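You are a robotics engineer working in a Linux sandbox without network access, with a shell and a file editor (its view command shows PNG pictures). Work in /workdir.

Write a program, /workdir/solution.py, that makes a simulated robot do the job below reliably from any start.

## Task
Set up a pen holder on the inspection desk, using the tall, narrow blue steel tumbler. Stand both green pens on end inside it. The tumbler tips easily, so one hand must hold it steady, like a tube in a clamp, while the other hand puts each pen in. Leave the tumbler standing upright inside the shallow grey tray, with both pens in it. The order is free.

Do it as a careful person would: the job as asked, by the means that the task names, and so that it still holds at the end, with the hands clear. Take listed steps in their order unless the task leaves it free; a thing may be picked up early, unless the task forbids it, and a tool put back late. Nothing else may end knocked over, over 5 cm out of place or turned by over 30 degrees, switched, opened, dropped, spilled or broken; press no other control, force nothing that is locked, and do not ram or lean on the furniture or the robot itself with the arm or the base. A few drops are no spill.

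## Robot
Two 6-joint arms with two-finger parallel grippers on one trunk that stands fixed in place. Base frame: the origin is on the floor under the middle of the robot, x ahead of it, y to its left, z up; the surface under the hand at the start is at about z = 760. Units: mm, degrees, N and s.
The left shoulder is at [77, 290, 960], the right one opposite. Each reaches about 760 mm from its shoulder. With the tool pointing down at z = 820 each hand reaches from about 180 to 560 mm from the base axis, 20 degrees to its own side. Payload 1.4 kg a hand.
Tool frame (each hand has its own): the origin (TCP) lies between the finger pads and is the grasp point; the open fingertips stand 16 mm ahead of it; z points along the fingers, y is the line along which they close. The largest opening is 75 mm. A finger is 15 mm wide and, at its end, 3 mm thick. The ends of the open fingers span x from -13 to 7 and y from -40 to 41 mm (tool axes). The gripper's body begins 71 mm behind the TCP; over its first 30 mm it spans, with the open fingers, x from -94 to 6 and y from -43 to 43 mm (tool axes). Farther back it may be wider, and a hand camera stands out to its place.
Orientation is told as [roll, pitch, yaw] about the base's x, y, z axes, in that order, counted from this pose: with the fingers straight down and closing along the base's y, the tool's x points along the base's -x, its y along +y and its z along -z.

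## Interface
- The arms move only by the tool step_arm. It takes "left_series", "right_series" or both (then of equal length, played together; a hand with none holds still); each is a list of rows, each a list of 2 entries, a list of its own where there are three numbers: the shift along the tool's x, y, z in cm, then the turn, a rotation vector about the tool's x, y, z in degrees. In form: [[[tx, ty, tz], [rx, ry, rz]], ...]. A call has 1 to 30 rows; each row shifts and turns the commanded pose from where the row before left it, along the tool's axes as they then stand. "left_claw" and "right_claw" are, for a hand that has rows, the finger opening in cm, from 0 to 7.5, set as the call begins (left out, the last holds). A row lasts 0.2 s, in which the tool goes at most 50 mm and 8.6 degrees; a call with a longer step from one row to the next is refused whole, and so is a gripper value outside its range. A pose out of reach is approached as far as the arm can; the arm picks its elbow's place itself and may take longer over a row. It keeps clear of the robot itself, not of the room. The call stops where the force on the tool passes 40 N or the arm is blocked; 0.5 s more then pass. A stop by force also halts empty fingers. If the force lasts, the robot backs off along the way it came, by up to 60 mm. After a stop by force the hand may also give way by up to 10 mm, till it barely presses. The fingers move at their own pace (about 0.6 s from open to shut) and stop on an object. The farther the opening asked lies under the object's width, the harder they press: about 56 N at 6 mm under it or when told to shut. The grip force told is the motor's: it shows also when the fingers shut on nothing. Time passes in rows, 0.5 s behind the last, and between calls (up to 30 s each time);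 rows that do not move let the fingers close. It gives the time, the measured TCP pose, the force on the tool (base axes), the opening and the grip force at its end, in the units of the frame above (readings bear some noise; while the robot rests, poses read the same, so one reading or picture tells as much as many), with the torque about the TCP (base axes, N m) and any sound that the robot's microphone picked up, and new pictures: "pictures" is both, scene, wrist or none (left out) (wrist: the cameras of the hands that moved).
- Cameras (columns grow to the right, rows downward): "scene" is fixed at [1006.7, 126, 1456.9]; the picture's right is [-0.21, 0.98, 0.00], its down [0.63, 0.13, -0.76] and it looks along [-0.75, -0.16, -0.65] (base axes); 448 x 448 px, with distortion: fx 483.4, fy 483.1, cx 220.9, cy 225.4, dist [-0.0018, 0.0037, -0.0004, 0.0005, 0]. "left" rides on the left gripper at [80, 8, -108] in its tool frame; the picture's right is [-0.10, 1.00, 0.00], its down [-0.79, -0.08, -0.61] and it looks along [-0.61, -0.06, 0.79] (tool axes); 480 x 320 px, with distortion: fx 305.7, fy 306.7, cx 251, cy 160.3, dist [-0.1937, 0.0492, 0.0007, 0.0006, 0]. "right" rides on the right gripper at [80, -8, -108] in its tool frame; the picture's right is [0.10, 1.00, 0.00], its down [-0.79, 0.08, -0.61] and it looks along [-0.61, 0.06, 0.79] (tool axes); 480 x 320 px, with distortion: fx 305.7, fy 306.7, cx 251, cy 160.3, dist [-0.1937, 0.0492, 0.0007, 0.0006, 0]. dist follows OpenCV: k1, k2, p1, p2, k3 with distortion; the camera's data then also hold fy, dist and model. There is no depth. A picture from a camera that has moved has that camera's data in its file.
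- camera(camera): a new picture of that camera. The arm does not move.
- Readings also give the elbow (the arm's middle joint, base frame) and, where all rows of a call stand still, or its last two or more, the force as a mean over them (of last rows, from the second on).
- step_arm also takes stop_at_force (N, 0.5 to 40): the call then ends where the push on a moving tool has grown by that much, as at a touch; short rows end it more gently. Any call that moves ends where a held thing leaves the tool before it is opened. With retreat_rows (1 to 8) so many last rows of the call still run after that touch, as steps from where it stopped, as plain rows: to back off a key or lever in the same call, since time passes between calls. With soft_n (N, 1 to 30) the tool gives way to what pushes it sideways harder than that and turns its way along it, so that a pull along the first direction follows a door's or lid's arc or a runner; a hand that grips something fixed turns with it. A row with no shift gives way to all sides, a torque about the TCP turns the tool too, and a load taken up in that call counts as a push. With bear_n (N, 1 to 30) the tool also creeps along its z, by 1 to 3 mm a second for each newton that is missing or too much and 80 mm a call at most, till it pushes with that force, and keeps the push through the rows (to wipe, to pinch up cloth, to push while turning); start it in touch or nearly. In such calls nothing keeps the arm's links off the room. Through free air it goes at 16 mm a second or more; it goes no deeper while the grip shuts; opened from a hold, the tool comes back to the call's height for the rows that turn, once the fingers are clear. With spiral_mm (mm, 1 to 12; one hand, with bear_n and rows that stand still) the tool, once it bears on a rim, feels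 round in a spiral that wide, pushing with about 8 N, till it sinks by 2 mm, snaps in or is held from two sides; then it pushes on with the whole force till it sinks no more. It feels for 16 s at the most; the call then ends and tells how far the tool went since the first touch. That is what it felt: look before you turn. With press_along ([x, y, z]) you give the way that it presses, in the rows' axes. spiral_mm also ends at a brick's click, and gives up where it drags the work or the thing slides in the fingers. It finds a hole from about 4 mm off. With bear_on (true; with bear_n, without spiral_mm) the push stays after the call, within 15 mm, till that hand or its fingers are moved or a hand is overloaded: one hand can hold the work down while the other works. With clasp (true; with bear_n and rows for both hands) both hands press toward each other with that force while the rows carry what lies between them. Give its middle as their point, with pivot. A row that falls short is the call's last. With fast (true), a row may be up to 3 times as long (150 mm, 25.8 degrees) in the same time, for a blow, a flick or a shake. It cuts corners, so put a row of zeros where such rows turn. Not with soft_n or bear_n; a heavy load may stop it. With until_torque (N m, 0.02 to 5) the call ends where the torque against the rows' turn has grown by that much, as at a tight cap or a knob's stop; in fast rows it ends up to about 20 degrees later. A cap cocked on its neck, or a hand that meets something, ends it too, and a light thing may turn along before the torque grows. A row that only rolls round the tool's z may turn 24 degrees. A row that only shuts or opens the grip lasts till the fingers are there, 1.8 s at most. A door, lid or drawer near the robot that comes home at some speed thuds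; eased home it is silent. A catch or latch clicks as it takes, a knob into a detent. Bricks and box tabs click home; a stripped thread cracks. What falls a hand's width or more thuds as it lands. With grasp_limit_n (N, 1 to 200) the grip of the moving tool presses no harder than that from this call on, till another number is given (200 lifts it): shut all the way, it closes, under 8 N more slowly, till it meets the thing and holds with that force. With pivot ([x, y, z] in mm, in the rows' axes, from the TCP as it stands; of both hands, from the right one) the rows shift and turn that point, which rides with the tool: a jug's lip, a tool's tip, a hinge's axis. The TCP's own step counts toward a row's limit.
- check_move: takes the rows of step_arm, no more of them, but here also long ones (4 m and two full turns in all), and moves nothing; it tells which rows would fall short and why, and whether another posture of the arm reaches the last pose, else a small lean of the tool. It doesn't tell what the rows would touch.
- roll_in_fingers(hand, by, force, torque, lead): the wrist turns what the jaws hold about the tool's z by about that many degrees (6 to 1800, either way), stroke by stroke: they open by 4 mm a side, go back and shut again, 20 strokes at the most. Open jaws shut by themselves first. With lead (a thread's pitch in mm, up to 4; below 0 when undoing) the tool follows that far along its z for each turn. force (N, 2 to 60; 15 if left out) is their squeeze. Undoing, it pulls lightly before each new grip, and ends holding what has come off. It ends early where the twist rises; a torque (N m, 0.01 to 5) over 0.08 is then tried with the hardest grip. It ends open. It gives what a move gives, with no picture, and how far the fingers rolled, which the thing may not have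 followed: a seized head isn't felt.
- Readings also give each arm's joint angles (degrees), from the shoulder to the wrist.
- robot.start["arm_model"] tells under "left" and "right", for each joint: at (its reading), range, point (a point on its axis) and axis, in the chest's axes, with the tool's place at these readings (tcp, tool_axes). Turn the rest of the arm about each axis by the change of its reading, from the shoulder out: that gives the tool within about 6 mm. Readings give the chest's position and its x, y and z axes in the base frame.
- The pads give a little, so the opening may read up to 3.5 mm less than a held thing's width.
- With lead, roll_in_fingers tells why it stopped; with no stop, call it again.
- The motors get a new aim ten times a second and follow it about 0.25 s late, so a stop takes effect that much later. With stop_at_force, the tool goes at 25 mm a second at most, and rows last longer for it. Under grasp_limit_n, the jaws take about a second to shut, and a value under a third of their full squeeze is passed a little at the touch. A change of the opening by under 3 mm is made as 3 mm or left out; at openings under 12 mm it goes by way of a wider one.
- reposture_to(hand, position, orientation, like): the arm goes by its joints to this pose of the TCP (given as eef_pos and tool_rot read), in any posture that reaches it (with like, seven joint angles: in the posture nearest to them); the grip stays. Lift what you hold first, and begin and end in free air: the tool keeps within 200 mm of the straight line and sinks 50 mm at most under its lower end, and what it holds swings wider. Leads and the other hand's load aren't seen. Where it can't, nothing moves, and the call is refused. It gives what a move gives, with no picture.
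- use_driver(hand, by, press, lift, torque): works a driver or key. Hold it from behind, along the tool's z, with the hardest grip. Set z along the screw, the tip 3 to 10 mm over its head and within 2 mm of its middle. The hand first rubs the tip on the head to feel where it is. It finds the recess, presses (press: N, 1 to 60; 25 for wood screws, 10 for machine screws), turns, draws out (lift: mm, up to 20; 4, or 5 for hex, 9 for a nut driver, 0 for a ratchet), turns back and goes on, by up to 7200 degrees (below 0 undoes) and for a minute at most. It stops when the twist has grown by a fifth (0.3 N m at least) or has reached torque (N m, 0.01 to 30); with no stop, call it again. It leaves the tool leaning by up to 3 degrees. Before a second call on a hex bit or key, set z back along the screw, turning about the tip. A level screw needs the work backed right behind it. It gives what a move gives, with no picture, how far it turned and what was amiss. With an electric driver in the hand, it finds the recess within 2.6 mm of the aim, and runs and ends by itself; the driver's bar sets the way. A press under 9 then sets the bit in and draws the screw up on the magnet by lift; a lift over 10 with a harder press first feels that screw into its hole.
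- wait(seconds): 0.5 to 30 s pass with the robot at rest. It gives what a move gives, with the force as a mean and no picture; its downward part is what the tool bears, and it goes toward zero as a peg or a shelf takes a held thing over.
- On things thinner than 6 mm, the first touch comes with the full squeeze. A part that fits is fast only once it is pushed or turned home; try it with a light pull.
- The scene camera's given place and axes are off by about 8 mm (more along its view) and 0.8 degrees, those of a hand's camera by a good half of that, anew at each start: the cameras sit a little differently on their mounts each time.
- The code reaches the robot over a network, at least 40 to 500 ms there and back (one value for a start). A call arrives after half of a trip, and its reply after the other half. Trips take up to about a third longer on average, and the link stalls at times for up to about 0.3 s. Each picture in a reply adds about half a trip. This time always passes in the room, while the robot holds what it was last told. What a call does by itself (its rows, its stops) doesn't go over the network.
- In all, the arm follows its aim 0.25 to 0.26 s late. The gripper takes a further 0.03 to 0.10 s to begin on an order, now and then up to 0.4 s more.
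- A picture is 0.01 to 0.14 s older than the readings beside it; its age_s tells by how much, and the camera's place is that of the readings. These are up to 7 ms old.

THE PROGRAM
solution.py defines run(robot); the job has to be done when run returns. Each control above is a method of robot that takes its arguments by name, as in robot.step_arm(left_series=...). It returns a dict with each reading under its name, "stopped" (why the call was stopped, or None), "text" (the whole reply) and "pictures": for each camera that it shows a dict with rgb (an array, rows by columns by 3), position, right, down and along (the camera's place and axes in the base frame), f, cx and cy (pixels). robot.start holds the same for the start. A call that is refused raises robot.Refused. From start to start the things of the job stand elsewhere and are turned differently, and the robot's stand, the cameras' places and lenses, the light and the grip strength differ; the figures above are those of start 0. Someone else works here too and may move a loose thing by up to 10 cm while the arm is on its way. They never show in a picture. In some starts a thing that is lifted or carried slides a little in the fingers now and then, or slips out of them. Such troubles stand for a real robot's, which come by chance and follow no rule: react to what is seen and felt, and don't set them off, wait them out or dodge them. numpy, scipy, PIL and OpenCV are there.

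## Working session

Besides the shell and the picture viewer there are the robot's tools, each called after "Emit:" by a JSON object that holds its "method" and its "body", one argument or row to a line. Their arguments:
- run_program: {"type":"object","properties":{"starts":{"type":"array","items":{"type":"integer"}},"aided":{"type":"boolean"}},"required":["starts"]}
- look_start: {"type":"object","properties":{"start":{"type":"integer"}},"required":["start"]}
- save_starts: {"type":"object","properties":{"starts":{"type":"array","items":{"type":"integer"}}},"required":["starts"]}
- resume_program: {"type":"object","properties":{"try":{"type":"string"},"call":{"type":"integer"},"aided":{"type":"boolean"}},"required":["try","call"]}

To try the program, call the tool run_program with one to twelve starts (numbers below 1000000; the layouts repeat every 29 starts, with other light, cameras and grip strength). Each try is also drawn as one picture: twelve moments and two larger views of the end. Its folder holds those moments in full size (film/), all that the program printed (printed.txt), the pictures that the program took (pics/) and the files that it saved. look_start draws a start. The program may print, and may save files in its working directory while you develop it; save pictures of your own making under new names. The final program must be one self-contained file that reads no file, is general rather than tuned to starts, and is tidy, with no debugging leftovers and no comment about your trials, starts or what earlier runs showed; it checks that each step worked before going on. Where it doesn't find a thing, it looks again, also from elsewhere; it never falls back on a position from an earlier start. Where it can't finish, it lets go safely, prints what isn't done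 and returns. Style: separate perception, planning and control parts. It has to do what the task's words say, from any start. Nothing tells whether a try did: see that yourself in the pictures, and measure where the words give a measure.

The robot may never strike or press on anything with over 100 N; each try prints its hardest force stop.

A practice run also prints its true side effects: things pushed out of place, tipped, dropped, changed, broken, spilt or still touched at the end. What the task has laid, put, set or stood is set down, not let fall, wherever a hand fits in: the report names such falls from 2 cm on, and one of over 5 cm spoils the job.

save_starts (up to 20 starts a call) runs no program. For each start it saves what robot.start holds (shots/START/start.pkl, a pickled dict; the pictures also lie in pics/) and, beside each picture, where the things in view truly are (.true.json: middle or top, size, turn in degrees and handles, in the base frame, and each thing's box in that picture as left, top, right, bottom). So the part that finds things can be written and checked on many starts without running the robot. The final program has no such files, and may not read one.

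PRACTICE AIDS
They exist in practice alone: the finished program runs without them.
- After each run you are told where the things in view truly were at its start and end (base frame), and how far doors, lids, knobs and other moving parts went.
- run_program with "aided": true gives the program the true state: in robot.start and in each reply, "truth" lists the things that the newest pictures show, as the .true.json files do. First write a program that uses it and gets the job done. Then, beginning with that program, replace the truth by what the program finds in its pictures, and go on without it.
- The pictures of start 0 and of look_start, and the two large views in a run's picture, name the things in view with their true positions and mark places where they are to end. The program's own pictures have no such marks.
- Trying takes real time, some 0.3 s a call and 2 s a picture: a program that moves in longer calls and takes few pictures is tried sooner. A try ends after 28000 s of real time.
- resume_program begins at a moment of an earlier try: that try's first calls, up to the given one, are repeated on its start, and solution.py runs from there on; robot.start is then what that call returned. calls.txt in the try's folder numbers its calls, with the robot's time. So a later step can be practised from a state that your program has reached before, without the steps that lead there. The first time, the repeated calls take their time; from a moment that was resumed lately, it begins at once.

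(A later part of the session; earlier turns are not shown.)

```bash
cd /workdir && cat src/b_perception.py | sed -n 1,420p
```

```text
# ======================================================================================
# Perception
# ======================================================================================

def sample(image, pixels):
    pixels = np.asarray(pixels, np.float32)
    flat = pixels.reshape(len(pixels), -1, 2)
    values = cv2.remap(image, flat[..., 0], flat[..., 1], cv2.INTER_LINEAR, borderMode=cv2.BORDER_REPLICATE)
    return values.reshape(pixels.shape[:-1] + image.shape[2:])


def estimate(misfit, mean, cov, start=None, scale=1.0, worth=1.0, rounds=4):
    """Robust least squares on misfit (in pixels) under a Gaussian prior; gives the new mean and covariance."""
    x = mean.copy() if start is None else start.copy()
    identity = np.eye(len(x))
    for _ in range(rounds):
        errors = misfit(x)
        slope = np.stack([misfit(x + 0.01 * step) - errors for step in identity], -1) / 0.01
        weighted = slope.T * worth / (scale ** 2 + errors ** 2)
        gain = cov @ inv(identity + weighted @ slope @ cov)
        x = mean + gain @ weighted @ (slope @ (x - mean) - errors)
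    return x, (gain + gain.T) / 2


class Picture:
    """One camera picture with its lens, its colour features and a map of what the robot hides in it."""

    def __init__(self, data):
        self.focal = np.array([data["f"], data.get("fy", data["f"])])
        self.centre = np.array([data["cx"], data["cy"]])
        self.distortion = np.array(data.get("dist", np.zeros(4)))[:4]
        self.pose = shift(*data["position"])
        axes = np.array([data["right"], data["down"], data["along"]]).T
        self.pose[:3, :3] = Rotation.from_matrix(axes).as_matrix()
        smooth = cv2.GaussianBlur(data["rgb"].astype(np.float32), (0, 0), 0.7)
        red, green, blue = np.moveaxis(smooth, -1, 0)
        self.colour = np.sqrt(smooth + 8)
        self.blue = (blue - red) / (blue + red + 20)
        self.green = (green - np.maximum(red, blue)) / (green + 20)
        self.bright = np.log(smooth.mean(-1) + 15)
        self.free_depth = np.full(red.shape, 1e4, np.float32)

    def pixels(self, points):
        """Where points in the camera frame appear."""
        flat = np.clip(points[..., :2] / np.maximum(points[..., 2:], 1), -1.5, 1.5)
        x, y = flat[..., 0], flat[..., 1]
        k1, k2, p1, p2 = self.distortion
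        r2 = x * x + y * y
        radial = 1 + k1 * r2 + k2 * r2 * r2
        return np.stack([x * radial + 2 * p1 * x * y + p2 * (r2 + 2 * x * x),
                         y * radial + 2 * p2 * x * y + p1 * (r2 + 2 * y * y)], -1) * self.focal + self.centre

    def scale(self, pose):
        """Pixels to the mm at a pose in the camera frame."""
        return self.focal[0] / norm(position(pose))

    def shows(self, points):
        """Whether points in the camera frame lie inside the picture and in front of all that hides things."""
        pixels = self.pixels(points)
        rows, columns = self.free_depth.shape
        inside = (pixels > 3).all(-1) & (pixels < [columns - 4, rows - 4]).all(-1) & (points[..., Z] > 20)
        u, v = np.moveaxis(np.clip(pixels, 0, [columns - 1, rows - 1]).round().astype(int), -1, 0)
        return inside & (points[..., Z] < self.free_depth[v, u])

    def values(self, feature, pose, points):
        """A feature at those points of a frame that the picture shows."""
        points = transform(pose, points)
        return sample(feature, self.pixels(points)[:, None])[self.shows(points), 0]

    def hide(self, points, depth):
        """Mark the convex hull of points in the camera frame as blocked from this depth on."""
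        mask = np.zeros(self.free_depth.shape, np.uint8)
        cv2.fillConvexPoly(mask, cv2.convexHull(self.pixels(points).round().astype(np.int32)), 1)
        mask = cv2.dilate(mask, np.ones((7, 7), np.uint8)) > 0
        self.free_depth[mask] = np.minimum(self.free_depth[mask], depth)

    def hide_spheres(self, centres, radii):
        """Mark spheres in the camera frame as blocked, with a margin for the corners of what they stand for."""
        depth = np.full_like(self.free_depth, np.inf)
        for k in np.argsort(-centres[:, Z]):
            if centres[k, Z] > 40:
                pixel = tuple(self.pixels(centres[k]).round().astype(int).tolist())
                size = int(max(1.35 * radii[k], 8) * self.focal[0] / centres[k, Z])
                cv2.circle(depth, pixel, size, float(centres[k, Z]), -1)
        self.free_depth = np.minimum(self.free_depth, depth)

    def hide_fingers(self, tool_in_camera, opening, lead):
        """Mark a hand's fingers as blocked, from lead mm in front of them on."""
        for side in (-1, 1):
            sections = [[[x, side * (opening / 2 + y), z] for x in (FINGER_EDGE, slope) for y in (0, thickness)]
                        for z, thickness, slope in FINGER]
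            for near, far in zip(sections, sections[1:]):
                corners = transform(tool_in_camera, near + far)
                if corners[:, Z].min() > 20:
                    self.hide(corners, corners[:, Z].min() - lead)

    def hide_own_hand(self, tool_in_camera, opening):
        self.hide_fingers(tool_in_camera, opening, np.inf)
        body = [[FINGER_EDGE, y, z] for y in np.linspace(-62, 62, 5) for z in (-62, -100)]
        self.hide(transform(tool_in_camera, body), 0)


class PlanView:
    """A picture's feature as seen from straight above on a level plane over the desk."""

    def __init__(self, picture, camera, feature, height, cell):
        self.cell = cell
        self.x, self.y = np.arange(150, 780, cell), np.arange(-620, 620, cell)
        points = np.stack(np.broadcast_arrays(self.x[:, None], self.y, height), -1)
        points = transform(inv(camera), points)
        self.seen = picture.shows(points)
        self.values = sample(feature, picture.pixels(points))


def peaks(score, count, apart):
    """Indices of the highest separate maxima of a map."""
    score = score.copy()
    for _ in range(count):
        i, j = np.unravel_index(np.argmax(score), score.shape)
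        yield i, j
        score[max(i - apart, 0):i + apart + 1, max(j - apart, 0):j + apart + 1] = -np.inf


class Match(namedtuple("Match", "shape pose share points play pixels normals")):
    """A shape laid over a picture: its pose in the camera frame, the share of its visible outline that met an
    edge there, those points of the outline with the play in each, and the edges."""

    @property
    def count(self):
        return len(self.points)

    def misfit(self, picture, pose, swell):
        """Pixels from each edge to the outline. Glints and blur make a shape seem to swell or shrink along its
        three axes; swell tells by how many times its play."""
        points = transform(pose, self.points)
        offsets = np.sum((picture.pixels(points) - self.pixels) * self.normals, -1)
        return offsets + self.play @ swell * picture.focal[0] / norm(points, axis=-1)

    def keeping(self, mask):
        return Match(self.shape, self.pose, self.share * mask.mean(), *[values[mask] for values in self[3:]])


def find_edges(picture, feature, points, outward, reach):
    """Search along the outline's normals for the steepest drop of a feature."""
    pixels = picture.pixels(points)
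    normals = unit(picture.pixels(points + outward) - pixels)
    steps = np.arange(-reach - 3, reach + 3.1, 0.5)
    lines = pixels[:, None] + normals[:, None] * steps[:, None]
    values = sample(feature, lines)
    drop = (values[:, :-12] + values[:, 3:-9] - values[:, 9:-3] - values[:, 12:]) / 2
    best = np.argmax(drop * (1 - 0.3 * abs(steps[6:-6]) / reach), 1)
    rows = np.arange(len(best))
    colours = sample(picture.colour, lines)
    window = best[:, None] + np.arange(1, 10)
    sharpness = norm(colours[:, 2:] - colours[:, :-2], axis=-1)[rows[:, None], window]
    weights = sharpness ** 4 * np.hanning(11)[1:-1] + 1e-9
    offsets = (weights * steps[window + 1]).sum(1) / weights.sum(1)
    return pixels + normals * offsets[:, None], normals, drop[rows, best]


def fit_shape(picture, shape, guess):
    """Pull a shape's outline onto the picture's edges, from a guess of its pose in the camera frame."""
    middle = shift(z=shape.MIDDLE)
    size = picture.scale(guess @ middle)
    cov, change = np.diag(np.repeat([20.0, 4.0, 1.0], 3) ** 2), np.zeros(9)

    def placed(x):
        return nudge(guess @ middle, x[:6]) @ inv(middle)

    def misfit(x):
        return match.misfit(picture, placed(x), x[6:])

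    for reach in np.geomspace(np.clip(shape.REACH * size, 4, 35), 3, 5):
        pose = placed(change)
        points, outward = shape.outline(position(inv(pose)))
        seen = picture.shows(transform(pose, points))
        if seen.sum() < 8:
            return None
        points, outward = points[seen], outward[seen]
        pixels, normals, drop = find_edges(picture, shape.feature(picture), transform(pose, points),
                                           outward @ pose[:3, :3].T, reach)
        match = Match(shape, pose, 1.0, points, outward ** 2 * shape.PLAY, pixels, normals)
        match = match.keeping(drop > shape.CONTRAST)
        if match.count < 8:
            return None
        change, _ = estimate(misfit, np.zeros(9), cov, change, scale=max(reach / 4, 0.8), rounds=3)
    return match._replace(pose=placed(change)).keeping(abs(misfit(change)) < 1.2 + min(shape.PLAY) * size)


class Tumbler:
    """Frame: middle of the foot, z along the axis."""

    PROFILE = np.array([[0, 29.5], [2, 31.7], [7, 32.8], [80, 33.3], [150, 33.9], [163, 28.9], [180, 29]])
    HEIGHT, RADIUS, MOUTH = 180.0, 34.0, 24.0
    AXIS = np.outer(np.linspace(10, 170, 17), [0, 0, 1])
    MIDDLE, REACH, CONTRAST, PLAY = 110.0, 16.0, 0.06, (0.4, 0.4, 0.4)
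    REST, SPREAD = 0.0, (60, 60, 0.5, 0.1, 0.1, 0.1)
    CREEP, SLIP = np.diag([1.5, 0.4, 1.5, 0.7, 0.7, 0.7]), np.diag([25, 4, 25, 5, 10, 4])
    SLIDES = np.array([shift(z=120 - drop) @ turn(Y, pivot) @ shift(z=-120)
                       for drop, pivot in zip(*grid([0, 20, 40, 55], [0, -10, 10]))])

    @staticmethod
    def feature(picture):
        return picture.blue

    @classmethod
    def outline(cls, eye):
        """Points of the silhouette as seen from eye, and their outward normals."""
        distance, bearing = np.hypot(eye[X], eye[Y]) + 1e-6, np.arctan2(eye[Y], eye[X])
        heights, radii = cls.PROFILE.T
        z = np.arange(3.5, cls.HEIGHT, 5)
        r = np.interp(z, heights, radii)
        taper = np.interp(z + 0.5, heights, radii) - np.interp(z - 0.5, heights, radii)
        cosine = (r + taper * (eye[Z] - z)) / distance
        z, r, taper, cosine = (np.tile(v[abs(cosine) < 1], 2) for v in (z, r, taper, cosine))
        angle = bearing + np.arccos(cosine) * np.repeat([-1, 1], len(z) // 2)
        ring, around = grid(np.arange(len(heights)), bearing + np.linspace(0, 2 * np.pi, 40, endpoint=False))
        points = np.r_[np.c_[r * np.cos(angle), r * np.sin(angle), z],
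                       np.c_[radii[ring] * np.cos(around), radii[ring] * np.sin(around), heights[ring]]]
        tangents = np.r_[np.c_[taper * np.cos(angle), taper * np.sin(angle), np.ones(len(z))],
                         np.c_[-np.sin(around), np.cos(around), 0 * around]]
        sight = unit(points - eye)
        along = np.geomspace(1, 200, 20)
        x, y, z = np.moveaxis(points[:, None] + sight[:, None] * np.r_[-along, along][:, None], -1, 0)
        inside = np.minimum(np.interp(z, heights, radii) - np.hypot(x, y), np.minimum(z, cls.HEIGHT - z))
        normals = unit(np.cross(sight, tangents))
        core = np.clip(points, [0, 0, 25], [0, 0, cls.HEIGHT - 25])
        normals *= np.sign(np.sum(normals * (points - core), -1, keepdims=True))
        grazing = inside.max(1) < 0.1
        return points[grazing], normals[grazing]

    @classmethod
    def guesses(cls, picture, camera):
        """Places on the desk where a standing tumbler would cover blue and have none beside it."""
        xs, ys = np.arange(200, 720, 8.0), np.arange(-450, 520, 8.0)
        feet = np.stack(np.broadcast_arrays(xs[:, None], ys, DESK), -1)
        across = unit(np.cross(feet - position(camera), [0, 0, 1]))
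        score = 0
        for height in np.linspace(10, cls.HEIGHT - 10, 7):
            points = feet[:, :, None] + across[:, :, None] * np.array([-47, -20, 0, 20, 47])[:, None] + [0, 0, height]
            points = transform(inv(camera), points)
            blue, seen = sample(picture.blue, picture.pixels(points)), picture.shows(points)
            step = blue[..., 1:4].min(-1) - (blue[..., 0] + blue[..., 4]) / 2
            score = score + np.where(seen[..., 2], np.clip(step, -0.1, 0.3), 0)
        return [shift(xs[i], ys[j], DESK) for i, j in peaks(score, 3, 4) if score[i, j] > 0.4]

    @classmethod
    def merit(cls, picture, match):
        """Positive where the match is believable; higher is better."""
        if match.count < 13:
            return -1
        inside = match.pixels - match.normals * np.array([6, 14])[:, None, None] * picture.scale(match.pose)
        return (match.share - 0.62) * match.count if np.median(sample(picture.blue, inside)) > 0.22 else -1

    @staticmethod
    def is_whole(match):
        return match.share > 0.72 and match.count > 40

    @classmethod
    def is_gone(cls, picture, pose):
        blue = picture.values(picture.blue, pose, cls.AXIS)
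        return len(blue) > 3 and np.percentile(blue, 70) < 0.2


PEN_PINCH = -35.0


def pinched_motions(slide, sag, other):
    """Likely changes of a pen pinched near its button: along itself, round the pads, and a little in every way."""
    return np.r_[[[slide, 0, 0, 0, 0, 0], [0, 0, np.radians(sag) * PEN_PINCH, 0, sag, 0]], other * np.eye(6)]


class Pen:
    """Frame: middle of the green barrel, x from the button towards the writing tip."""

    BUTTON, BARREL, GRIP, TIP, BALANCE = -50.5, 40.5, (44.0, 72.0), 91.5, 20.0
    RADIUS = 5.0
    AXIS = np.outer(np.linspace(BUTTON + 5, TIP - 5, 8), [1, 0, 0])
    MIDDLE, REACH, CONTRAST, PLAY = 0.0, 7.0, 0.04, (2.0, 0.7, 0.7)
    REST, SPREAD, GRASPED = RADIUS, (60, 60, 0.5, 0.1, 0.1, 30), (3, 1, 3, 1, 2, 1)
    CREEP, SLIP = pinched_motions(3, 4, 0.4), pinched_motions(10, 14, 0.8)
    SLIDES = np.array([shift(along + PEN_PINCH) @ turn(Y, sag) @ shift(-PEN_PINCH)
                       for along, sag in zip(*grid([0, -10, 10], [0, 9, 18, 27]))])

    @staticmethod
    def feature(picture):
        return picture.green

    @classmethod
    def outline(cls, eye):
        """Points round the green barrel as seen from eye, and their outward normals."""
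        across = unit(np.cross([1, 0, 0], eye))
        along, side = grid(np.linspace(5 - cls.BARREL, cls.BARREL - 5, 14), [-1, 1])
        flanks = np.outer(along, [1, 0, 0]) + np.outer(side * 4.7, across)
        end, offset = grid([-1, 1], [-1.5, -0.5, 0.5, 1.5])
        ends = np.outer(end * cls.BARREL, [1, 0, 0]) + np.outer(offset, across) + 3 * unit(eye * [0, 1, 1])
        return np.r_[flanks, ends], np.r_[np.outer(side, across), np.outer(end, [1, 0, 0])]

    @classmethod
    def guesses(cls, picture, camera):
        """Poses that lay the barrel on a thin green streak; from either end of it where it is short."""
        plan = PlanView(picture, camera, picture.green, DESK + cls.RADIUS, 1.5)
        ridge = cv2.morphologyEx(cv2.blur(plan.values, (3, 3)), cv2.MORPH_TOPHAT, np.ones((19, 19), np.uint8))
        mask = ((ridge > 0.075) & (plan.values > 0.05) & plan.seen).astype(np.uint8)
        count, labels = cv2.connectedComponents(cv2.dilate(mask, np.ones((7, 7), np.uint8)))
        found = []
        for label in range(1, count):
            i, j = np.nonzero((labels == label) & (mask > 0))
            if len(i) < 35:
                continue
            points = np.c_[plan.x[i], plan.y[j]]
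            centre = points.mean(0)
            (width, length), axes = np.linalg.eigh(np.cov(points.T))
            low, high = np.percentile((points - centre) @ axes[:, 1], [0.5, 99.5])
            if not 25 < high - low < 2 * cls.BARREL + 30 or width > min(70, length / 3):
                continue
            streak = shift(*centre, DESK + cls.RADIUS) @ turn(Z, np.degrees(np.arctan2(axes[Y, 1], axes[X, 1])))
            whole = high - low > 2 * cls.BARREL - 8
            middles = [(low + high) / 2] if whole else [low + cls.BARREL, high - cls.BARREL]
            found += [streak @ shift(middle) for middle in middles]
        return found

    @classmethod
    def merit(cls, picture, match):
        """Positive where the match is believable; higher is better."""
        green = cls.greenness(picture, match.pose, np.linspace(-36, 36, 16))
        if match.count < 12 or len(green) < 4 or np.percentile(green, 70) < 0.08:
            return -1
        beyond = cls.greenness(picture, match.pose, [-58, -54, -50, 50, 54, 58])
        pale = np.mean(green < 0.25 * np.percentile(green, 70))
        return match.share - 0.7 - 0.06 * np.sum(beyond > 0.6 * np.median(green)) - 0.4 * pale

    @classmethod
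    def greenness(cls, picture, pose, stations):
        """The strongest green across the pen at those stations along it that the picture shows."""
        across = unit(np.cross([1, 0, 0], position(inv(pose))))
        points = transform(pose, np.outer(stations, [1, 0, 0])[:, None] + np.outer([-3, -1, 1, 3], across))
        return sample(picture.green, picture.pixels(points)).max(1)[picture.shows(points).all(1)]

    @staticmethod
    def is_whole(match):
        return match.count > 20

    @classmethod
    def is_gone(cls, picture, pose):
        green = [cls.greenness(picture, pose @ shift(y=y), np.linspace(-36, 36, 16)) for y in (-8, 0, 8)]
        return len(green[1]) > 8 and all(np.mean(values > 0.06) < 0.3 for values in green if len(values))

    @classmethod
    def pointing(cls, picture, pose):
        """Evidence that the dark grip lies on the barrel's +x side, negative for the other side. It counts
        little unless both sides can be compared, since shadows and reflections are dark too."""
        across = unit(np.cross([1, 0, 0], position(inv(pose))))
        evidence, shown, beside = 0, 1, cls.RADIUS + 0.5 + 4 / picture.scale(pose)
        for way in (-1, 1):
            axis = np.outer(way * np.linspace(cls.GRIP[0] + 10, cls.GRIP[1], 10), [1, 0, 0])
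            points = transform(pose, axis[:, None] + np.outer([-beside, -3.5, -1.2, 1.2, 3.5, beside], across))
            values = sample(picture.bright, picture.pixels(points))
            dark = np.clip(values[:, ::5].min(1) - values[:, 1:5].min(1), 0, 0.3)
            seen = picture.shows(points)[:, 1:5].all(1)
            evidence += way * np.where(seen, dark - 0.1, 0).mean()
            shown = min(shown, seen.mean())
        return evidence * (picture.scale(pose) if shown > 0.5 else 0.25)


class Tray:
    """Frame: middle of the underside, x along the long side."""

    OUTER, INNER = np.array([100.0, 75.0]), np.array([82.5, 57.5])
    HEIGHT, FLOOR = 40.0, 8.0
    MIDDLE, REACH, CONTRAST, PLAY = 40.0, 7.0, 0.05, (0.4, 0.4, 0.4)
    REST, SPREAD = 0.0, (60, 60, 0.5, 0.1, 0.1, 30)

    @staticmethod
    def feature(picture):
        return picture.bright

    @classmethod
    def rectangle(cls, half):
        along, side = grid(np.linspace(-0.9, 0.9, 16), [-1, 1])
        points = np.r_[np.c_[along, side], np.c_[side, along]] * half
        outward = np.r_[np.c_[0 * side, side, 0 * side], np.c_[side, 0 * side, 0 * side]]
        return np.c_[points, np.full(len(points), cls.HEIGHT)], outward

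    @classmethod
    def outline(cls, eye):
        """The rim's inner edge, where the bright rim gives way to the shaded inside."""
        points, outward = cls.rectangle(cls.INNER)
        return points, -outward

    @classmethod
    def guesses(cls, picture, camera):
        """Poses at which all four sides of the rim are brighter than the inside next to them."""
        plan = PlanView(picture, camera, picture.bright, DESK + cls.HEIGHT, 3.0)
        slopes = np.gradient(cv2.GaussianBlur(plan.values, (0, 0), 1.0))
        strength = np.hypot(*slopes) + 0.03
        slopes = [np.where(plan.seen, slope / strength, 0).astype(np.float32) for slope in slopes]
        points, outward = cls.rectangle(cls.INNER)
        yaws, pad, scores = np.arange(0, 180, 4.0), 36, []
        rows, columns = plan.seen.shape
        for yaw in yaws:
            rotation = turn(Z, yaw)[:2, :2]
            cells = (points[:, :2] @ rotation.T / plan.cell).round().astype(int) + pad
            sides = []
            for normal in np.unique(outward, axis=0):
                (nx, ny), (tx, ty) = rotation @ normal[:2], rotation @ normal[1::-1]
                rise = np.pad(nx * slopes[0] + ny * slopes[1] - abs(tx * slopes[0] + ty * slopes[1]) / 2, pad)
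                sides.append(np.mean([rise[i:i + rows, j:j + columns]
                                      for i, j in cells[(outward == normal).all(1)]], 0))
            scores.append(np.sum(sides, 0) - np.max(sides, 0) / 2)
        score, best = np.max(scores, 0), np.argmax(scores, 0)
        return [shift(plan.x[i], plan.y[j], DESK) @ turn(Z, yaws[best[i, j]])
                for i, j in peaks(score, 3, 4) if score[i, j] > 0.5]

    @classmethod
    def merit(cls, picture, match):
        """Positive where the match is believable: seen from above, with an evenly grey rim and the same hue
        inside. Higher is better."""
        if match.count < 30 or unit(position(inv(match.pose)))[Z] < 0.4:
            return -1
```

```bash
cd /workdir && cat src/c_planning.py
```

```text
# ======================================================================================
# Planning
# ======================================================================================

Posture = namedtuple("Posture", "joints opening")
Band = namedtuple("Band", "front back right")
Plan = namedtuple("Plan", "score joints choice")

PARKED = np.array([-15, 0, 83, 72, 90, 0.0])


def box_gap(points, low, high):
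    beyond = np.maximum(low - points, points - high)
    return norm(np.maximum(beyond, 0), axis=-1) + np.minimum(beyond.max(-1), 0)


def cylinder_gap(points, radius, height):
    flat = np.stack([norm(points[..., :2], axis=-1), points[..., Z]], -1)
    return box_gap(flat, [-radius, 0], [radius, height])


def load_spheres(shape, grip):
    """Spheres in the tool frame that cover a held thing; grip is its pose in the tool frame."""
    if shape is Pen:
        centres, radius = Pen.AXIS, Pen.RADIUS
    else:
        centres, radius = np.outer(np.linspace(Tumbler.RADIUS, 145, 4), [0, 0, 1]), Tumbler.RADIUS
    return np.c_[transform(grip, centres), np.full(len(centres), radius)]


def between(start, end, shares):
    """Poses on the straight way from start to end."""
    change = difference(end, start)
    return np.array([nudge(start, share * change) for share in shares])


def widened(band, tumbler, tray, pens):
    """The band, grown to take in the desk under these things."""
    front, back, right = band
    extents = [(pen @ shift(Pen.BALANCE), 15, Pen.AXIS - [Pen.BALANCE, 0, 0]) for pen in pens]
    extents += [(tumbler, 30, Tumbler.RADIUS * np.r_[np.eye(3), -np.eye(3)]), (tray, 60, Tray.rectangle(Tray.OUTER)[0])]
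    for pose, supported, points in extents:
        if pose is not None:
            front, right = min(front, pose[X, 3] - supported), min(right, pose[Y, 3] - 130)
            back = max(back, transform(pose, points)[:, X].max())
    return Band(front, back, right)


class Room(namedtuple("Room", "arms errors postures tumbler tray pens band")):
    """A snapshot of all that an arm has to keep clear of. The band is the strip of desk known to be
    free of other things."""

    def holding(self, hand, joints, opening):
        return self._replace(postures={**self.postures, hand: Posture(joints, opening)})

    def without(self, name):
        return self._replace(pens={other: pen for other, pen in self.pens.items() if other != name},
                             tumbler=None if name == "tumbler" else self.tumbler)

    def desk_gap(self, points):
        """How far points on the desk lie from the things on it."""
        gaps = [np.full(points.shape[:-1], 1e3)]
        for pose, low, high in [(self.tray, -Tray.OUTER, Tray.OUTER)] + [
                (pen, [Pen.BUTTON, -Pen.RADIUS], [Pen.TIP, Pen.RADIUS]) for pen in self.pens.values()]:
            if pose is not None:
                gaps.append(box_gap(transform(inv(pose), points)[..., :2], low, high))
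        if self.tumbler is not None:
            gaps.append(norm((points - position(self.tumbler))[..., :2], axis=-1) - Tumbler.RADIUS)
        return np.min(gaps, 0)

    def slack(self, hand, joints):
        arm = self.arms[hand]
        return np.minimum(arm.slack(joints - self.errors[hand]), arm.slack(joints) + 6)

    def clearance(self, hand, joints, opening, load=None, touching=()):
        """Smallest gap round the arm for each set of joint angles. The fingers and the load may touch
        the obstacles named in touching."""
        joints = np.nan_to_num(joints)
        arm = self.arms[hand]
        centres, radii = arm.spheres(joints, opening)
        in_hand = np.arange(len(radii)) < len(hand_spheres(opening))
        may_touch = np.arange(len(radii)) < 4 * len(FINGER)
        if load is not None:
            centres = np.concatenate([centres, transform(arm.tool(joints), load[:, :3])], -2)
            radii = np.r_[radii, load[:, 3]]
            in_hand, may_touch = (np.r_[mask, np.ones(len(load), bool)] for mask in (in_hand, may_touch))
        height, beyond = centres[..., Z] - DESK, centres[..., X] - self.band.back - 15
        gaps = {"desk": height,
                "back": np.where(beyond > 0, (height - beyond) / 1.2, 1e3),
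                "beam": box_gap(centres, [-150, -400, 790], [135, 400, 895]),
                "pole": norm(centres[..., :2], axis=-1) - 45,
                "shoulder": np.where(in_hand, cylinder_gap(centres - arm.base + [0, 0, 70], 60, 130), 1e3)}
        if self.tumbler is not None:
            gaps["tumbler"] = cylinder_gap(transform(inv(self.tumbler), centres), Tumbler.RADIUS, Tumbler.HEIGHT)
        if self.tray is not None:
            gaps["tray"] = box_gap(transform(inv(self.tray), centres), [*-Tray.OUTER, 0], [*Tray.OUTER, Tray.HEIGHT])
        for name, pen in self.pens.items():
            gaps[name] = box_gap(transform(inv(pen), centres), [Pen.BUTTON, -5, -5], [Pen.TIP, 5, 5])
        other = HANDS[hand == "left"]
        others, sizes = self.arms[other].spheres(*self.postures[other])
        squares = np.sum(centres ** 2, -1)[..., None] + np.sum(others ** 2, -1) - 2 * centres @ others.T
        gaps["arm"] = (np.sqrt(np.maximum(squares, 0)) - sizes).min(-1) - 8
        return np.min([np.where(may_touch & (name in touching), 1e3, gap - radii).min(-1)
                       for name, gap in gaps.items()], 0)

    def headroom(self, hand, load=None):
        """How far the hand has to rise straight up to be well clear of everything."""
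        joints, opening = self.postures[hand]
        heights = np.arange(0, 181, 20.0)
        raised = self.arms[hand].joints(shift(z=heights) @ self.arms[hand].tool(joints))
        gaps = np.where(self.slack(hand, raised) > -3, self.clearance(hand, raised, opening, load), -99)
        return heights[np.argmax(np.minimum(gaps, 45) - heights / 12)]

    def route(self, hand, goal, opening, load=None):
        """Joint angles along a short way to goal that keeps clear of everything; None if there is none."""
        start = self.postures[hand].joints
        ends = self.clearance(hand, np.array([start, goal]), opening, load)
        share = np.linspace(0, 1, 31)[:, None]
        chance = np.random.default_rng(0)
        bends = np.r_[np.zeros((1, 2, 6)), chance.normal(size=(500, 2, 6)) * np.geomspace(6, 70, 500)[:, None, None]]
        bends[:, 1] = 0.7 * bends[:, 0] + 0.6 * bends[:, 1]
        limits = Arm.LIMITS + self.errors[hand][:, None] + [3, -3]
        best, best_excess = None, -15
        for batch in np.array_split(bends, 25):
            inner = np.clip(start + np.array([[1 / 3], [2 / 3]]) * (goal - start) + batch, *limits.T)
            paths = ((1 - share) ** 3 * start + 3 * (1 - share) ** 2 * share * inner[:, :1]
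                     + 3 * (1 - share) * share ** 2 * inner[:, 1:] + share ** 3 * goal)
            tips = position(self.arms[hand].tool(paths))
            wanted = np.minimum(35, np.minimum(ends[0] - 1 + 0.15 * norm(tips - tips[:, :1], axis=-1),
                                               ends[1] - 1 + 0.15 * norm(tips - tips[:, -1:], axis=-1)))
            gaps = self.clearance(hand, paths, opening, load)
            excess = np.where((gaps > np.minimum(wanted, 8)).all(1), (gaps - wanted).min(1), -99)
            if (excess >= 0).any():
                return paths[np.argmax(excess >= 0)]
            if excess.max() > best_excess:
                best, best_excess = paths[np.argmax(excess)], excess.max()
        return best


def rank(room, hand, poses, opening, cost=0.0, load=None, touching=(), least_gap=8.0):
    """Joint angles and scores of candidates, each a stack of tool poses. The score is the room in the
    joints and round the arm, less a cost; minus infinity where the candidate is not feasible."""
    joints = room.arms[hand].joints(poses)
    slack = room.slack(hand, joints).min(-1)
    gap, reached = np.full(len(poses), -99.0), np.flatnonzero((slack > 3) & np.isfinite(cost))
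    for batch in np.array_split(reached, len(reached) // 200 + 1):
        gap[batch] = room.clearance(hand, joints[batch], opening, load, touching).min(-1)
    return joints, np.where(gap > least_gap, -60 / np.maximum(slack, 1) - 120 / np.maximum(gap, 1) - cost, -np.inf)


def best_plan(choices, joints, scores):
    """The best of ranked candidates; None if none is feasible."""
    best = np.argmax(scores)
    return Plan(scores[best], joints[best], [values[best] for values in choices]) if np.isfinite(scores[best]) else None


def best_of(plans):
    """The name and plan with the best score among named plans; both None if there is no plan."""
    feasible = [(name, plan) for name, plan in plans.items() if plan is not None]
    return max(feasible, key=lambda pair: pair[1].score, default=(None, None))


def plan_view(room, hand, target, opening, depression, azimuth=range(-120, 121, 15)):
    """A posture, above the tumbler's rim, from which the hand's camera sees a point beyond the fingers."""
    azimuth, depression, distance = grid(azimuth, depression, (240, 290, 350, 430))
    eyes = target - distance[:, None] * (turn(Z, azimuth) @ turn(Y, depression))[:, :3, X]
    poses = shift(*eyes.T) @ facing(azimuth, depression + 27) @ shift(*-HAND_CAMERA)
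    travel = np.nan_to_num(np.abs(room.arms[hand].joints(poses) - room.postures[hand].joints).max(-1))
    cost = np.where(poses[:, Z, 3] < DESK + Tumbler.HEIGHT + 35, np.inf, travel / 15 + distance / 60)
    return best_plan([azimuth], *rank(room, hand, poses[:, None], opening, cost, least_gap=25))


# ---- The right hand takes a pen by its button end, leaning so that the fingertips can follow it into
# ---- the tumbler. A pen that lies badly for this is first laid down elsewhere.

PEN_DIP = 123.0
PEN_OPENING, PEN_RELEASE = 36.0, 18.0
PEN_HOVER, PEN_LIFT = 55.0, 25.0
PEN_GRIP = 45.0
ON_DESK = ("desk", "back")


def pen_grasp(along=PEN_PINCH, way=1, dip=PEN_DIP, roll=0.0):
    """Tool pose in the pen's frame: the TCP over x = along, the camera's side towards way * x, the
    fingertips on the desk."""
    tool = turn(X, roll) @ facing(90 + 90 * np.asarray(way), dip)
    tips = transform(tool, hand_spheres(2 * Pen.RADIUS)[:FINGERTIP_SPHERES, :3])
    aside = np.sin(np.radians(roll)) * (FINGER[0, 0] * np.sin(np.radians(dip)) - Pen.RADIUS)
    return shift(along, -aside, -Pen.RADIUS - tips[..., Z].min(-1)) @ tool


def rank_picks(room, name, poses, cost):
    """Rank grasps, given as tool poses, with the hovering pose over each."""
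    cost = np.where(poses[:, X, 3] < room.band.front + 5, np.inf, cost)
    stages = shift(z=np.array([PEN_HOVER, 0])) @ poses[:, None]
    return rank(room.without(name), "right", stages, PEN_OPENING, cost, touching=ON_DESK)


def edge_cost(room, pens):
    """The cost of lifting pens that lie close to the desk's front edge."""
    return np.maximum(room.band.front + 70 - transform(pens, Pen.AXIS)[..., X].min(-1), 0) / 2.5


def plan_pick(room, name):
    """A grasp from which the pen can go straight into the tumbler."""
    dip, roll = grid([PEN_DIP, PEN_DIP - 6], [-7, 0, 7])
    pen, grasps = room.pens[name], pen_grasp(dip=dip, roll=roll)
    cost = (PEN_DIP - dip) / 2 + abs(roll) / 3 + edge_cost(room, pen)
    return best_plan([grasps], *rank_picks(room, name, pen @ grasps, cost))


def rank_relay_grasps(room, name):
    along, way, dip, roll = grid(Pen.BALANCE + np.array([-40, 0, 35]), [1, -1], [52, 64, 77, 90, 105],
                                 np.arange(-24, 25, 6))
    grasps = pen_grasp(along, way, dip, roll)
    cost = abs(along - Pen.BALANCE) / 15 + abs(dip - 90) / 30 + (roll / 6) ** 2
    return (grasps, *rank_picks(room, name, room.pens[name] @ grasps, cost))


def pen_places(room):
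    """Poses of a pen lying on the desk before the right arm, and their cost: infinite where one is not free."""
    front, back, right = room.band
    x, y, yaw = grid(np.linspace(front + 35, back - 35, 6), np.arange(right, -60, 40), np.arange(0, 360, 20))
    places = shift(x, y, DESK + Pen.REST) @ turn(Z, yaw) @ shift(-Pen.BALANCE)
    axes = transform(places, Pen.AXIS)
    free = (room.desk_gap(axes) > 35) & (axes[..., X] > front + 15) & (axes[..., X] < back)
    return places, np.where(free.all(1), edge_cost(room, places), np.inf)


def plan_put_back(room, grip):
    """A place at which to lay down the pen as it is held."""
    places, cost = pen_places(room)
    poses = shift(z=np.array([PEN_HOVER, PEN_LIFT, 0])) @ (places @ inv(grip))[:, None]
    return best_plan([places], *rank(room, "right", poses, PEN_OPENING, cost, touching=ON_DESK))


def plan_relay(room, name):
    """A grasp, and a place to lay the pen down from which it is easy to pick for the tumbler; failing that,
    a place on the way to one."""
    pen, others = room.pens[name], room.without(name)
    places, cost = pen_places(others)
    moves = difference(places, pen)
    effort = (norm(moves[:, :3], axis=1) + abs(moves[:, 5])) / 60
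    _, worth = rank_picks(room, name, places @ pen_grasp(), cost + effort)
    easiest = position(places[np.argmax(worth)])
    progress = norm(position(pen) - easiest) - norm(position(places) - easiest, axis=1)
    halfway = np.where(progress > 40, progress / 20 - abs(moves[:, 5]) / 10 - cost - 25, -np.inf)
    grasps, joints, scores = rank_relay_grasps(room, name)
    for merits in (worth, halfway):
        good, plans = np.argsort(-merits)[:60], []
        ways = np.array([between(pen, place, np.linspace(0, 1, 7)) for place in places[good]])
        ways = np.concatenate([shift(z=PEN_LIFT) @ ways, ways[:, -1:], shift(z=PEN_HOVER) @ ways[:, -1:]], 1)
        for k in np.argsort(-scores)[:16]:
            _, totals = rank(others, "right", ways @ grasps[k], PEN_OPENING, -scores[k] - 2 * merits[good],
                             load_spheres(Pen, inv(grasps[k])), ON_DESK)
            best = np.argmax(totals)
            if np.isfinite(totals[best]):
                plans.append(Plan(totals[best], joints[k], [grasps[k], places[good[best]]]))
        if plans:
            return max(plans, key=lambda plan: plan.score)
    return None


Insertion = namedtuple("Insertion", "beside raised over entering entered aligned home")


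def insertion(tumbler, grip, azimuth):
    """Tool poses that take a held pen, tip first, down into the tumbler. They are laid out by the fingertips'
    corner: how far it is short of the axis, how high over the rim, and the pen's tilt. The mouth has room for
    a pen that has sagged a little in the fingers, so the hand does not make up for that."""
    corner = transform(inv(grip), [[FINGER_EDGE, 0, FINGER[0, 0]]])[0, X]
    sag = np.clip(-difference(grip, inv(pen_grasp()))[3 + Y], 0, 12)
    length = Pen.TIP - corner
    lead = length * np.sin(np.radians(5 + sag))
    stages = [(100, 25, 0), (100, length + 21, -5), (lead, length + 21, -5), (0.8 * lead, length - 27, -5),
              (0, 25, 5), (-6, 8, 12), (-6, -22, 12)]
    mouth = shift(*position(tumbler @ shift(z=Tumbler.HEIGHT))) @ turn(Z, azimuth)
    return Insertion(*[mouth @ shift(-short, 0, height) @ turn(Y, 90 + tilt - sag) @ turn(X, 180) @ shift(-corner)
                       @ inv(grip) for short, height, tilt in stages])


def plan_insertion(room, grip, failed=()):
    """The side from which to put a held pen in, by preference not near an azimuth at which this has failed."""
    azimuth = np.arange(-15, 136, 5.0)
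    poses = np.stack(insertion(room.tumbler, grip, azimuth), 1)
    cost = sum(np.maximum(20 - abs(azimuth - other), 0) / 2 for other in failed)
    return best_plan([azimuth], *rank(room, "right", poses, 2 * Pen.RADIUS, cost, load_spheres(Pen, grip),
                                      ("tumbler",)))


def sits_well(grip, taken):
    """Whether a held pen has kept close enough to the grip in which it was taken."""
    pivot = norm(difference(grip, taken)[3:])
    return pivot < 16 and position(inv(grip))[X] < PEN_PINCH + 10


# ---- The left hand holds the tumbler from the side, just under its shoulder.

WIDE, CLAMPED = 75.0, 66.0
CLAMP_HEIGHT, CLAMP_DIP, CLAMP_DEPTH = 115.0, 18.0, 3.0
STANDOFFS = (120.0, 62.0, 34.0, 0.0)
LOW_LIFT, HIGH_LIFT, LEG = 18.0, Tray.HEIGHT + 18, 65.0


def standing(foot, azimuth):
    """The tumbler's pose with its x axis pointing the way the left hand's fingers do."""
    return shift(*np.moveaxis(foot, -1, 0)) @ turn(Z, azimuth)


def side_grasp(standoff=0.0):
    """Tool pose in the tumbler's frame; on the way there it is higher and steeper the farther off it is."""
    far = np.maximum(np.asarray(standoff) - STANDOFFS[1], 0)
    height = CLAMP_HEIGHT + 0.12 * standoff + 0.6 * far
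    return shift(CLAMP_DEPTH - standoff, 0, height) @ facing(0, CLAMP_DIP + 0.45 * far)


def plan_clamp(room):
    azimuth = np.arange(-115, 31, 5.0)
    poses = standing(position(room.tumbler), azimuth)[:, None] @ side_grasp(np.array(STANDOFFS))
    return best_plan([azimuth], *rank(room, "left", poses, WIDE, abs(azimuth + 85) / 8, touching=("tumbler",)))


def rank_carries(room, start, feet, azimuth, cost, last):
    """Rank places to carry the tumbler to; last is a further tool pose in its frame that must be reached."""
    share = np.linspace(0, 1, 5)
    ways = standing(position(start) + share[:, None] * (feet - position(start))[:, None] + [0, 0, HIGH_LIFT],
                    heading(start) + share * (azimuth - heading(start))[:, None])
    goals = standing(feet, azimuth)
    poses = np.concatenate([ways @ side_grasp(), goals[:, None] @ np.array([last, side_grasp()])], 1)
    cost = cost + abs(azimuth - heading(start)) / 40
    return (goals, *rank(room.without("tumbler"), "left", poses, CLAMPED, cost))


def rate_work(room):
    """How well the right hand can get at the pens and the tumbler's mouth; minus infinity if it cannot."""
    plan = plan_insertion(room, inv(pen_grasp()))
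    return -np.inf if plan is None else plan.score + sum(rate_pen(room, name) for name in room.pens)


def rate_pen(room, name):
    pick = plan_pick(room, name)
    rating = max(-np.inf if pick is None else pick.score, rank_relay_grasps(room, name)[2].max() - 8)
    if rating < -35:
        rating = max(rating, rank_relay_grasps(room.holding("left", PARKED, PEN_OPENING), name)[2].max() - 25)
    return max(rating, -90)


def plan_workplace(room, start):
    """A better place for the left hand to hold the tumbler while it is filled; None if it is best left."""
    band = room.band
    x, y, azimuth = grid(np.linspace(band.front + 40, band.back - 40, 7), np.arange(-140, 200, 30),
                         [-105, -90, -75, -60])
    x, y = (np.r_[values, np.full(4, value)] for values, value in ((x, start[X, 3]), (y, start[Y, 3])))
    azimuth = np.r_[azimuth, azimuth[:4]]
    feet = np.stack(np.broadcast_arrays(x, y, DESK), -1)
    cost = np.where(room.without("tumbler").desk_gap(feet) > Tumbler.RADIUS + 20,
                    6 + norm(feet - position(start), axis=1) / 50, np.inf)
    goals, joints, scores = rank_carries(room, start, feet, azimuth, cost, side_grasp())
    slack = np.clip(room.slack("left", room.postures["left"].joints), 1, None)
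    best, best_score = None, rate_work(room) - 60 / slack - 6
    crowding = sum(np.maximum(200 - norm(feet - position(pen), axis=1), 0) / 10 for pen in room.pens.values())
    for k in np.argsort(crowding - scores)[:60]:
        if scores[k] - 8 - 5 * len(room.pens) > best_score:
            score = scores[k] + rate_work(room._replace(tumbler=goals[k]).holding("left", joints[k, -1], CLAMPED))
            if score > best_score:
                best, best_score = goals[k], score
    return best


def plan_fetch(room, held, relaid):
    """What to do next about the pens, as a kind of step, a pen's name and a plan: "move" the tumbler from its held
    pose, "pick" a pen for it, "relay" one, or "make way" with the left hand for a relay. The kind is None if
    nothing helps."""
    workplace = plan_workplace(room, held) if rate_work(room) < -20 * (1 + len(room.pens)) else None
    if workplace is not None:
        return "move", None, workplace
    name, pick = best_of({name: plan_pick(room, name) for name in room.pens})
    if pick is not None and (pick.score > -18 or name == relaid):
        return "pick", name, pick
    other, relay = best_of({name: plan_relay(room, name) for name in room.pens})
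    if relay is not None:
        return "relay", other, relay
    if pick is not None:
        return "pick", name, pick
    name, relay = best_of({name: plan_relay(room.holding("left", PARKED, PEN_OPENING), name) for name in room.pens})
    return relay and "make way", name, relay


def plan_delivery(room, start):
    """How far along the tray and at what azimuth the tumbler is to stand, with room for the hand to draw back."""
    along, azimuth = grid([-28, -14, 0, 14, 28], np.arange(-115, 46, 5.0))
    feet = transform(room.tray, np.stack(np.broadcast_arrays(along, 0, Tray.FLOOR), -1))
    _, joints, scores = rank_carries(room, start, feet, azimuth, abs(along) / 6, side_grasp(STANDOFFS[1]))
    return best_plan([along, azimuth], joints, scores)


def next_leg(room, pose, goal):
    """The next way point for the carried tumbler: low over the desk, higher near the tray, and straight up
    where it hangs too low. None once it hangs upright over its goal."""
    way = (position(goal) - position(pose)) * [1, 1, 0]
    shares = np.linspace(0, LEG / max(norm(way), LEG), 13)
    gaps = room._replace(pens={}).desk_gap(position(pose) + np.outer(shares, way)) - Tumbler.RADIUS
    near = gaps < np.clip(gaps[0] - 1, 0, 25)
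    high = near[:13 if pose[Z, 3] > DESK + Tray.HEIGHT else 4].any()
    share = shares[-1 if high or not near.any() else np.argmax(near) - 1]
    rise = DESK + (HIGH_LIFT if high else LOW_LIFT) - pose[Z, 3]
    if rise > 7:
        return shift(z=rise) @ pose
    if norm(way) < 6 and lean(pose) < 3 and abs(heading(goal) - heading(pose)) < 5:
        return None
    azimuth = heading(pose) + share * (heading(goal) - heading(pose))
    return standing(position(pose) + share * way + [0, 0, rise], azimuth)


def in_mouth(tumbler, pen):
    """Whether a pen's tip is inside the tumbler."""
    tip = position(inv(tumbler) @ pen @ shift(Pen.TIP))
    return tip[Z] < Tumbler.HEIGHT and norm(tip[:2]) < Tumbler.MOUTH


def over_mouth(tumbler, pen):
    """Whether a pen that fell from here might well land in the tumbler."""
    return norm(position(inv(tumbler) @ pen @ shift(Pen.TIP))[:2]) < 2 * Tumbler.MOUTH


def in_tray(tray, tumbler):
    return bool((abs(position(inv(tray) @ tumbler)[:2]) < Tray.INNER - Tumbler.RADIUS + 8).all())
```

```bash
cd /workdir && cat dev/po1.py | head -60; echo ------; cat dev/po2.py | head -40; ls /tmp/po*.pkl; cat dev/sub.py; cat dev/seg.sh
```

```text
# pointing cue: samples along the pen for every view in which a lying pen was matched
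import sys,builtins,os,re
part=int(sys.argv[1]);sys.argv=['x']
exec(open('/workdir/dev/rp.py').read().split("if __name__")[0])
pr=builtins.print;builtins.print=lambda *a,**k:None
out=[]
for run in [os.path.basename(p) for g in ['01[4-9]*','02*'] for p in sorted(glob.glob('/workdir/runs/'+g))][part::2]:
    try: L,S=load(run)
    except Exception: continue
    txt=open(f'/workdir/runs/{run}/trace.txt').read()
    ids=[(0,s) for s in('scene','left','right')]+[(int(m[1]),m[2]) for m in re.finditer(r'#(\d+) camera (\w+).*\n((?:      .*\n)*)',txt) if 'pointing' in m[3]]
    for i,s in ids:
        try: eyes,v,data=restore(run,i,s)
        except Exception: continue
        b=eyes.belief;v=eyes.past(v,'tumbler');names=[n for n in PENS if n not in b.carriers]
        for n in PENS: eyes.pointing.setdefault(n,0)
        for n in eyes.find_pens(v,names):
            P=b.pose(n);tr=[t for t in L[i][2].get('truth',[]) if t['name']=='pen' and t['centre'][2]<775]
            if not tr: continue
            t=min(tr,key=lambda t:norm(np.array(t['centre'])-position(P)))
            if norm(np.array(t['centre'])-position(P))>75 or abs((t['yaw']-heading(P)+90)%180-90)>15: continue
            if abs((t['yaw']-heading(P)+180)%360-180)>90: P=P@turn(Z,180)
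            pose=inv(v.camera())@P;pic=v.picture
            eye=position(inv(pose));across=unit(np.cross([1,0,0],eye))
            pts=transform(pose,np.outer(np.arange(-100,100.1,1),[1,0,0])[:,None]+np.outer(np.arange(-16,16.1,0.5),across))
            px=pic.pixels(pts)
            out.append(dict(run=run,i=i,src=s,name=n,ev=Pen.pointing(pic,pose),eye=eye,scale=pic.scale(pose),col=sample(pic.colour,px).astype(np.float16),bright=sample(pic.bright,px).astype(np.float16),seen=pic.shows(pts),centre=t['centre'],yaw=t['yaw']))
pickle.dump(out,open(f'/tmp/po{part}.pkl','wb'));pr(len(out))
------
import pickle,numpy as np,cv2,sys
sys.path.append('/workdir');from mont import mont
np.set_printoptions(precision=2,suppress=True,linewidth=200)
D=pickle.load(open('/tmp/po0.pkl','rb'))+pickle.load(open('/tmp/po1.pkl','rb'))
for d in D: d['up']=d['eye'][2]/np.linalg.norm(d['eye'])
if __name__=='__main__':
  for src in('scene','left','right'):
    for lo,hi in((0,.35),(.35,.5),(.5,.7),(.7,1.01)):
        e=np.array([d['ev'] for d in D if d['src']==src and lo<=d['up']<hi])
        if len(e): print(src,lo,hi,len(e),'neg',(e<0).sum(),np.percentile(e,[0,2,10,50,90]))
  W=sorted(D,key=lambda d:d['ev']);seen=set();ims=[];ids=[]
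  for d in W:
    k=(d['run'][9:],d['src'],d['ev']<-.1)
    if k in seen or len(ims)>=20: continue
    seen.add(k);im=np.clip((d['col'].astype(float)**2-8)*np.where(d['seen'],1,.4)[...,None],0,255)
    ims.append(cv2.resize((255*(im/255)**.7).astype(np.uint8).transpose(1,0,2)[...,::-1],(402,90)));ids.append(f"{d['run'][:3]}_{d['run'][9:]}:{d['i']}{d['src'][0]} {d['ev']:.2f} up{d['up']:.2f}")
  mont(ims,'/workdir/pics/m1.png',3,1.0,ids)
/tmp/po0.pkl
/tmp/po1.pkl
def sub(p,pairs):
    p='/workdir/src/'+p;s=open(p).read()
    for a,b in pairs:
        assert s.count(a)==1,(p,a,s.count(a))
        s=s.replace(a,b)
    open(p,'w').write(s)
#!/bin/bash
# seg.sh RUN from to [keep-regex-off]
sed -n "/#$2 /,/#$3 /p" /workdir/runs/${1/_/_start}/trace.txt | grep -v "${4:-settle\|pointing}" | sed "s/(' tray'[^)]*)//" | cut -c1-190
```

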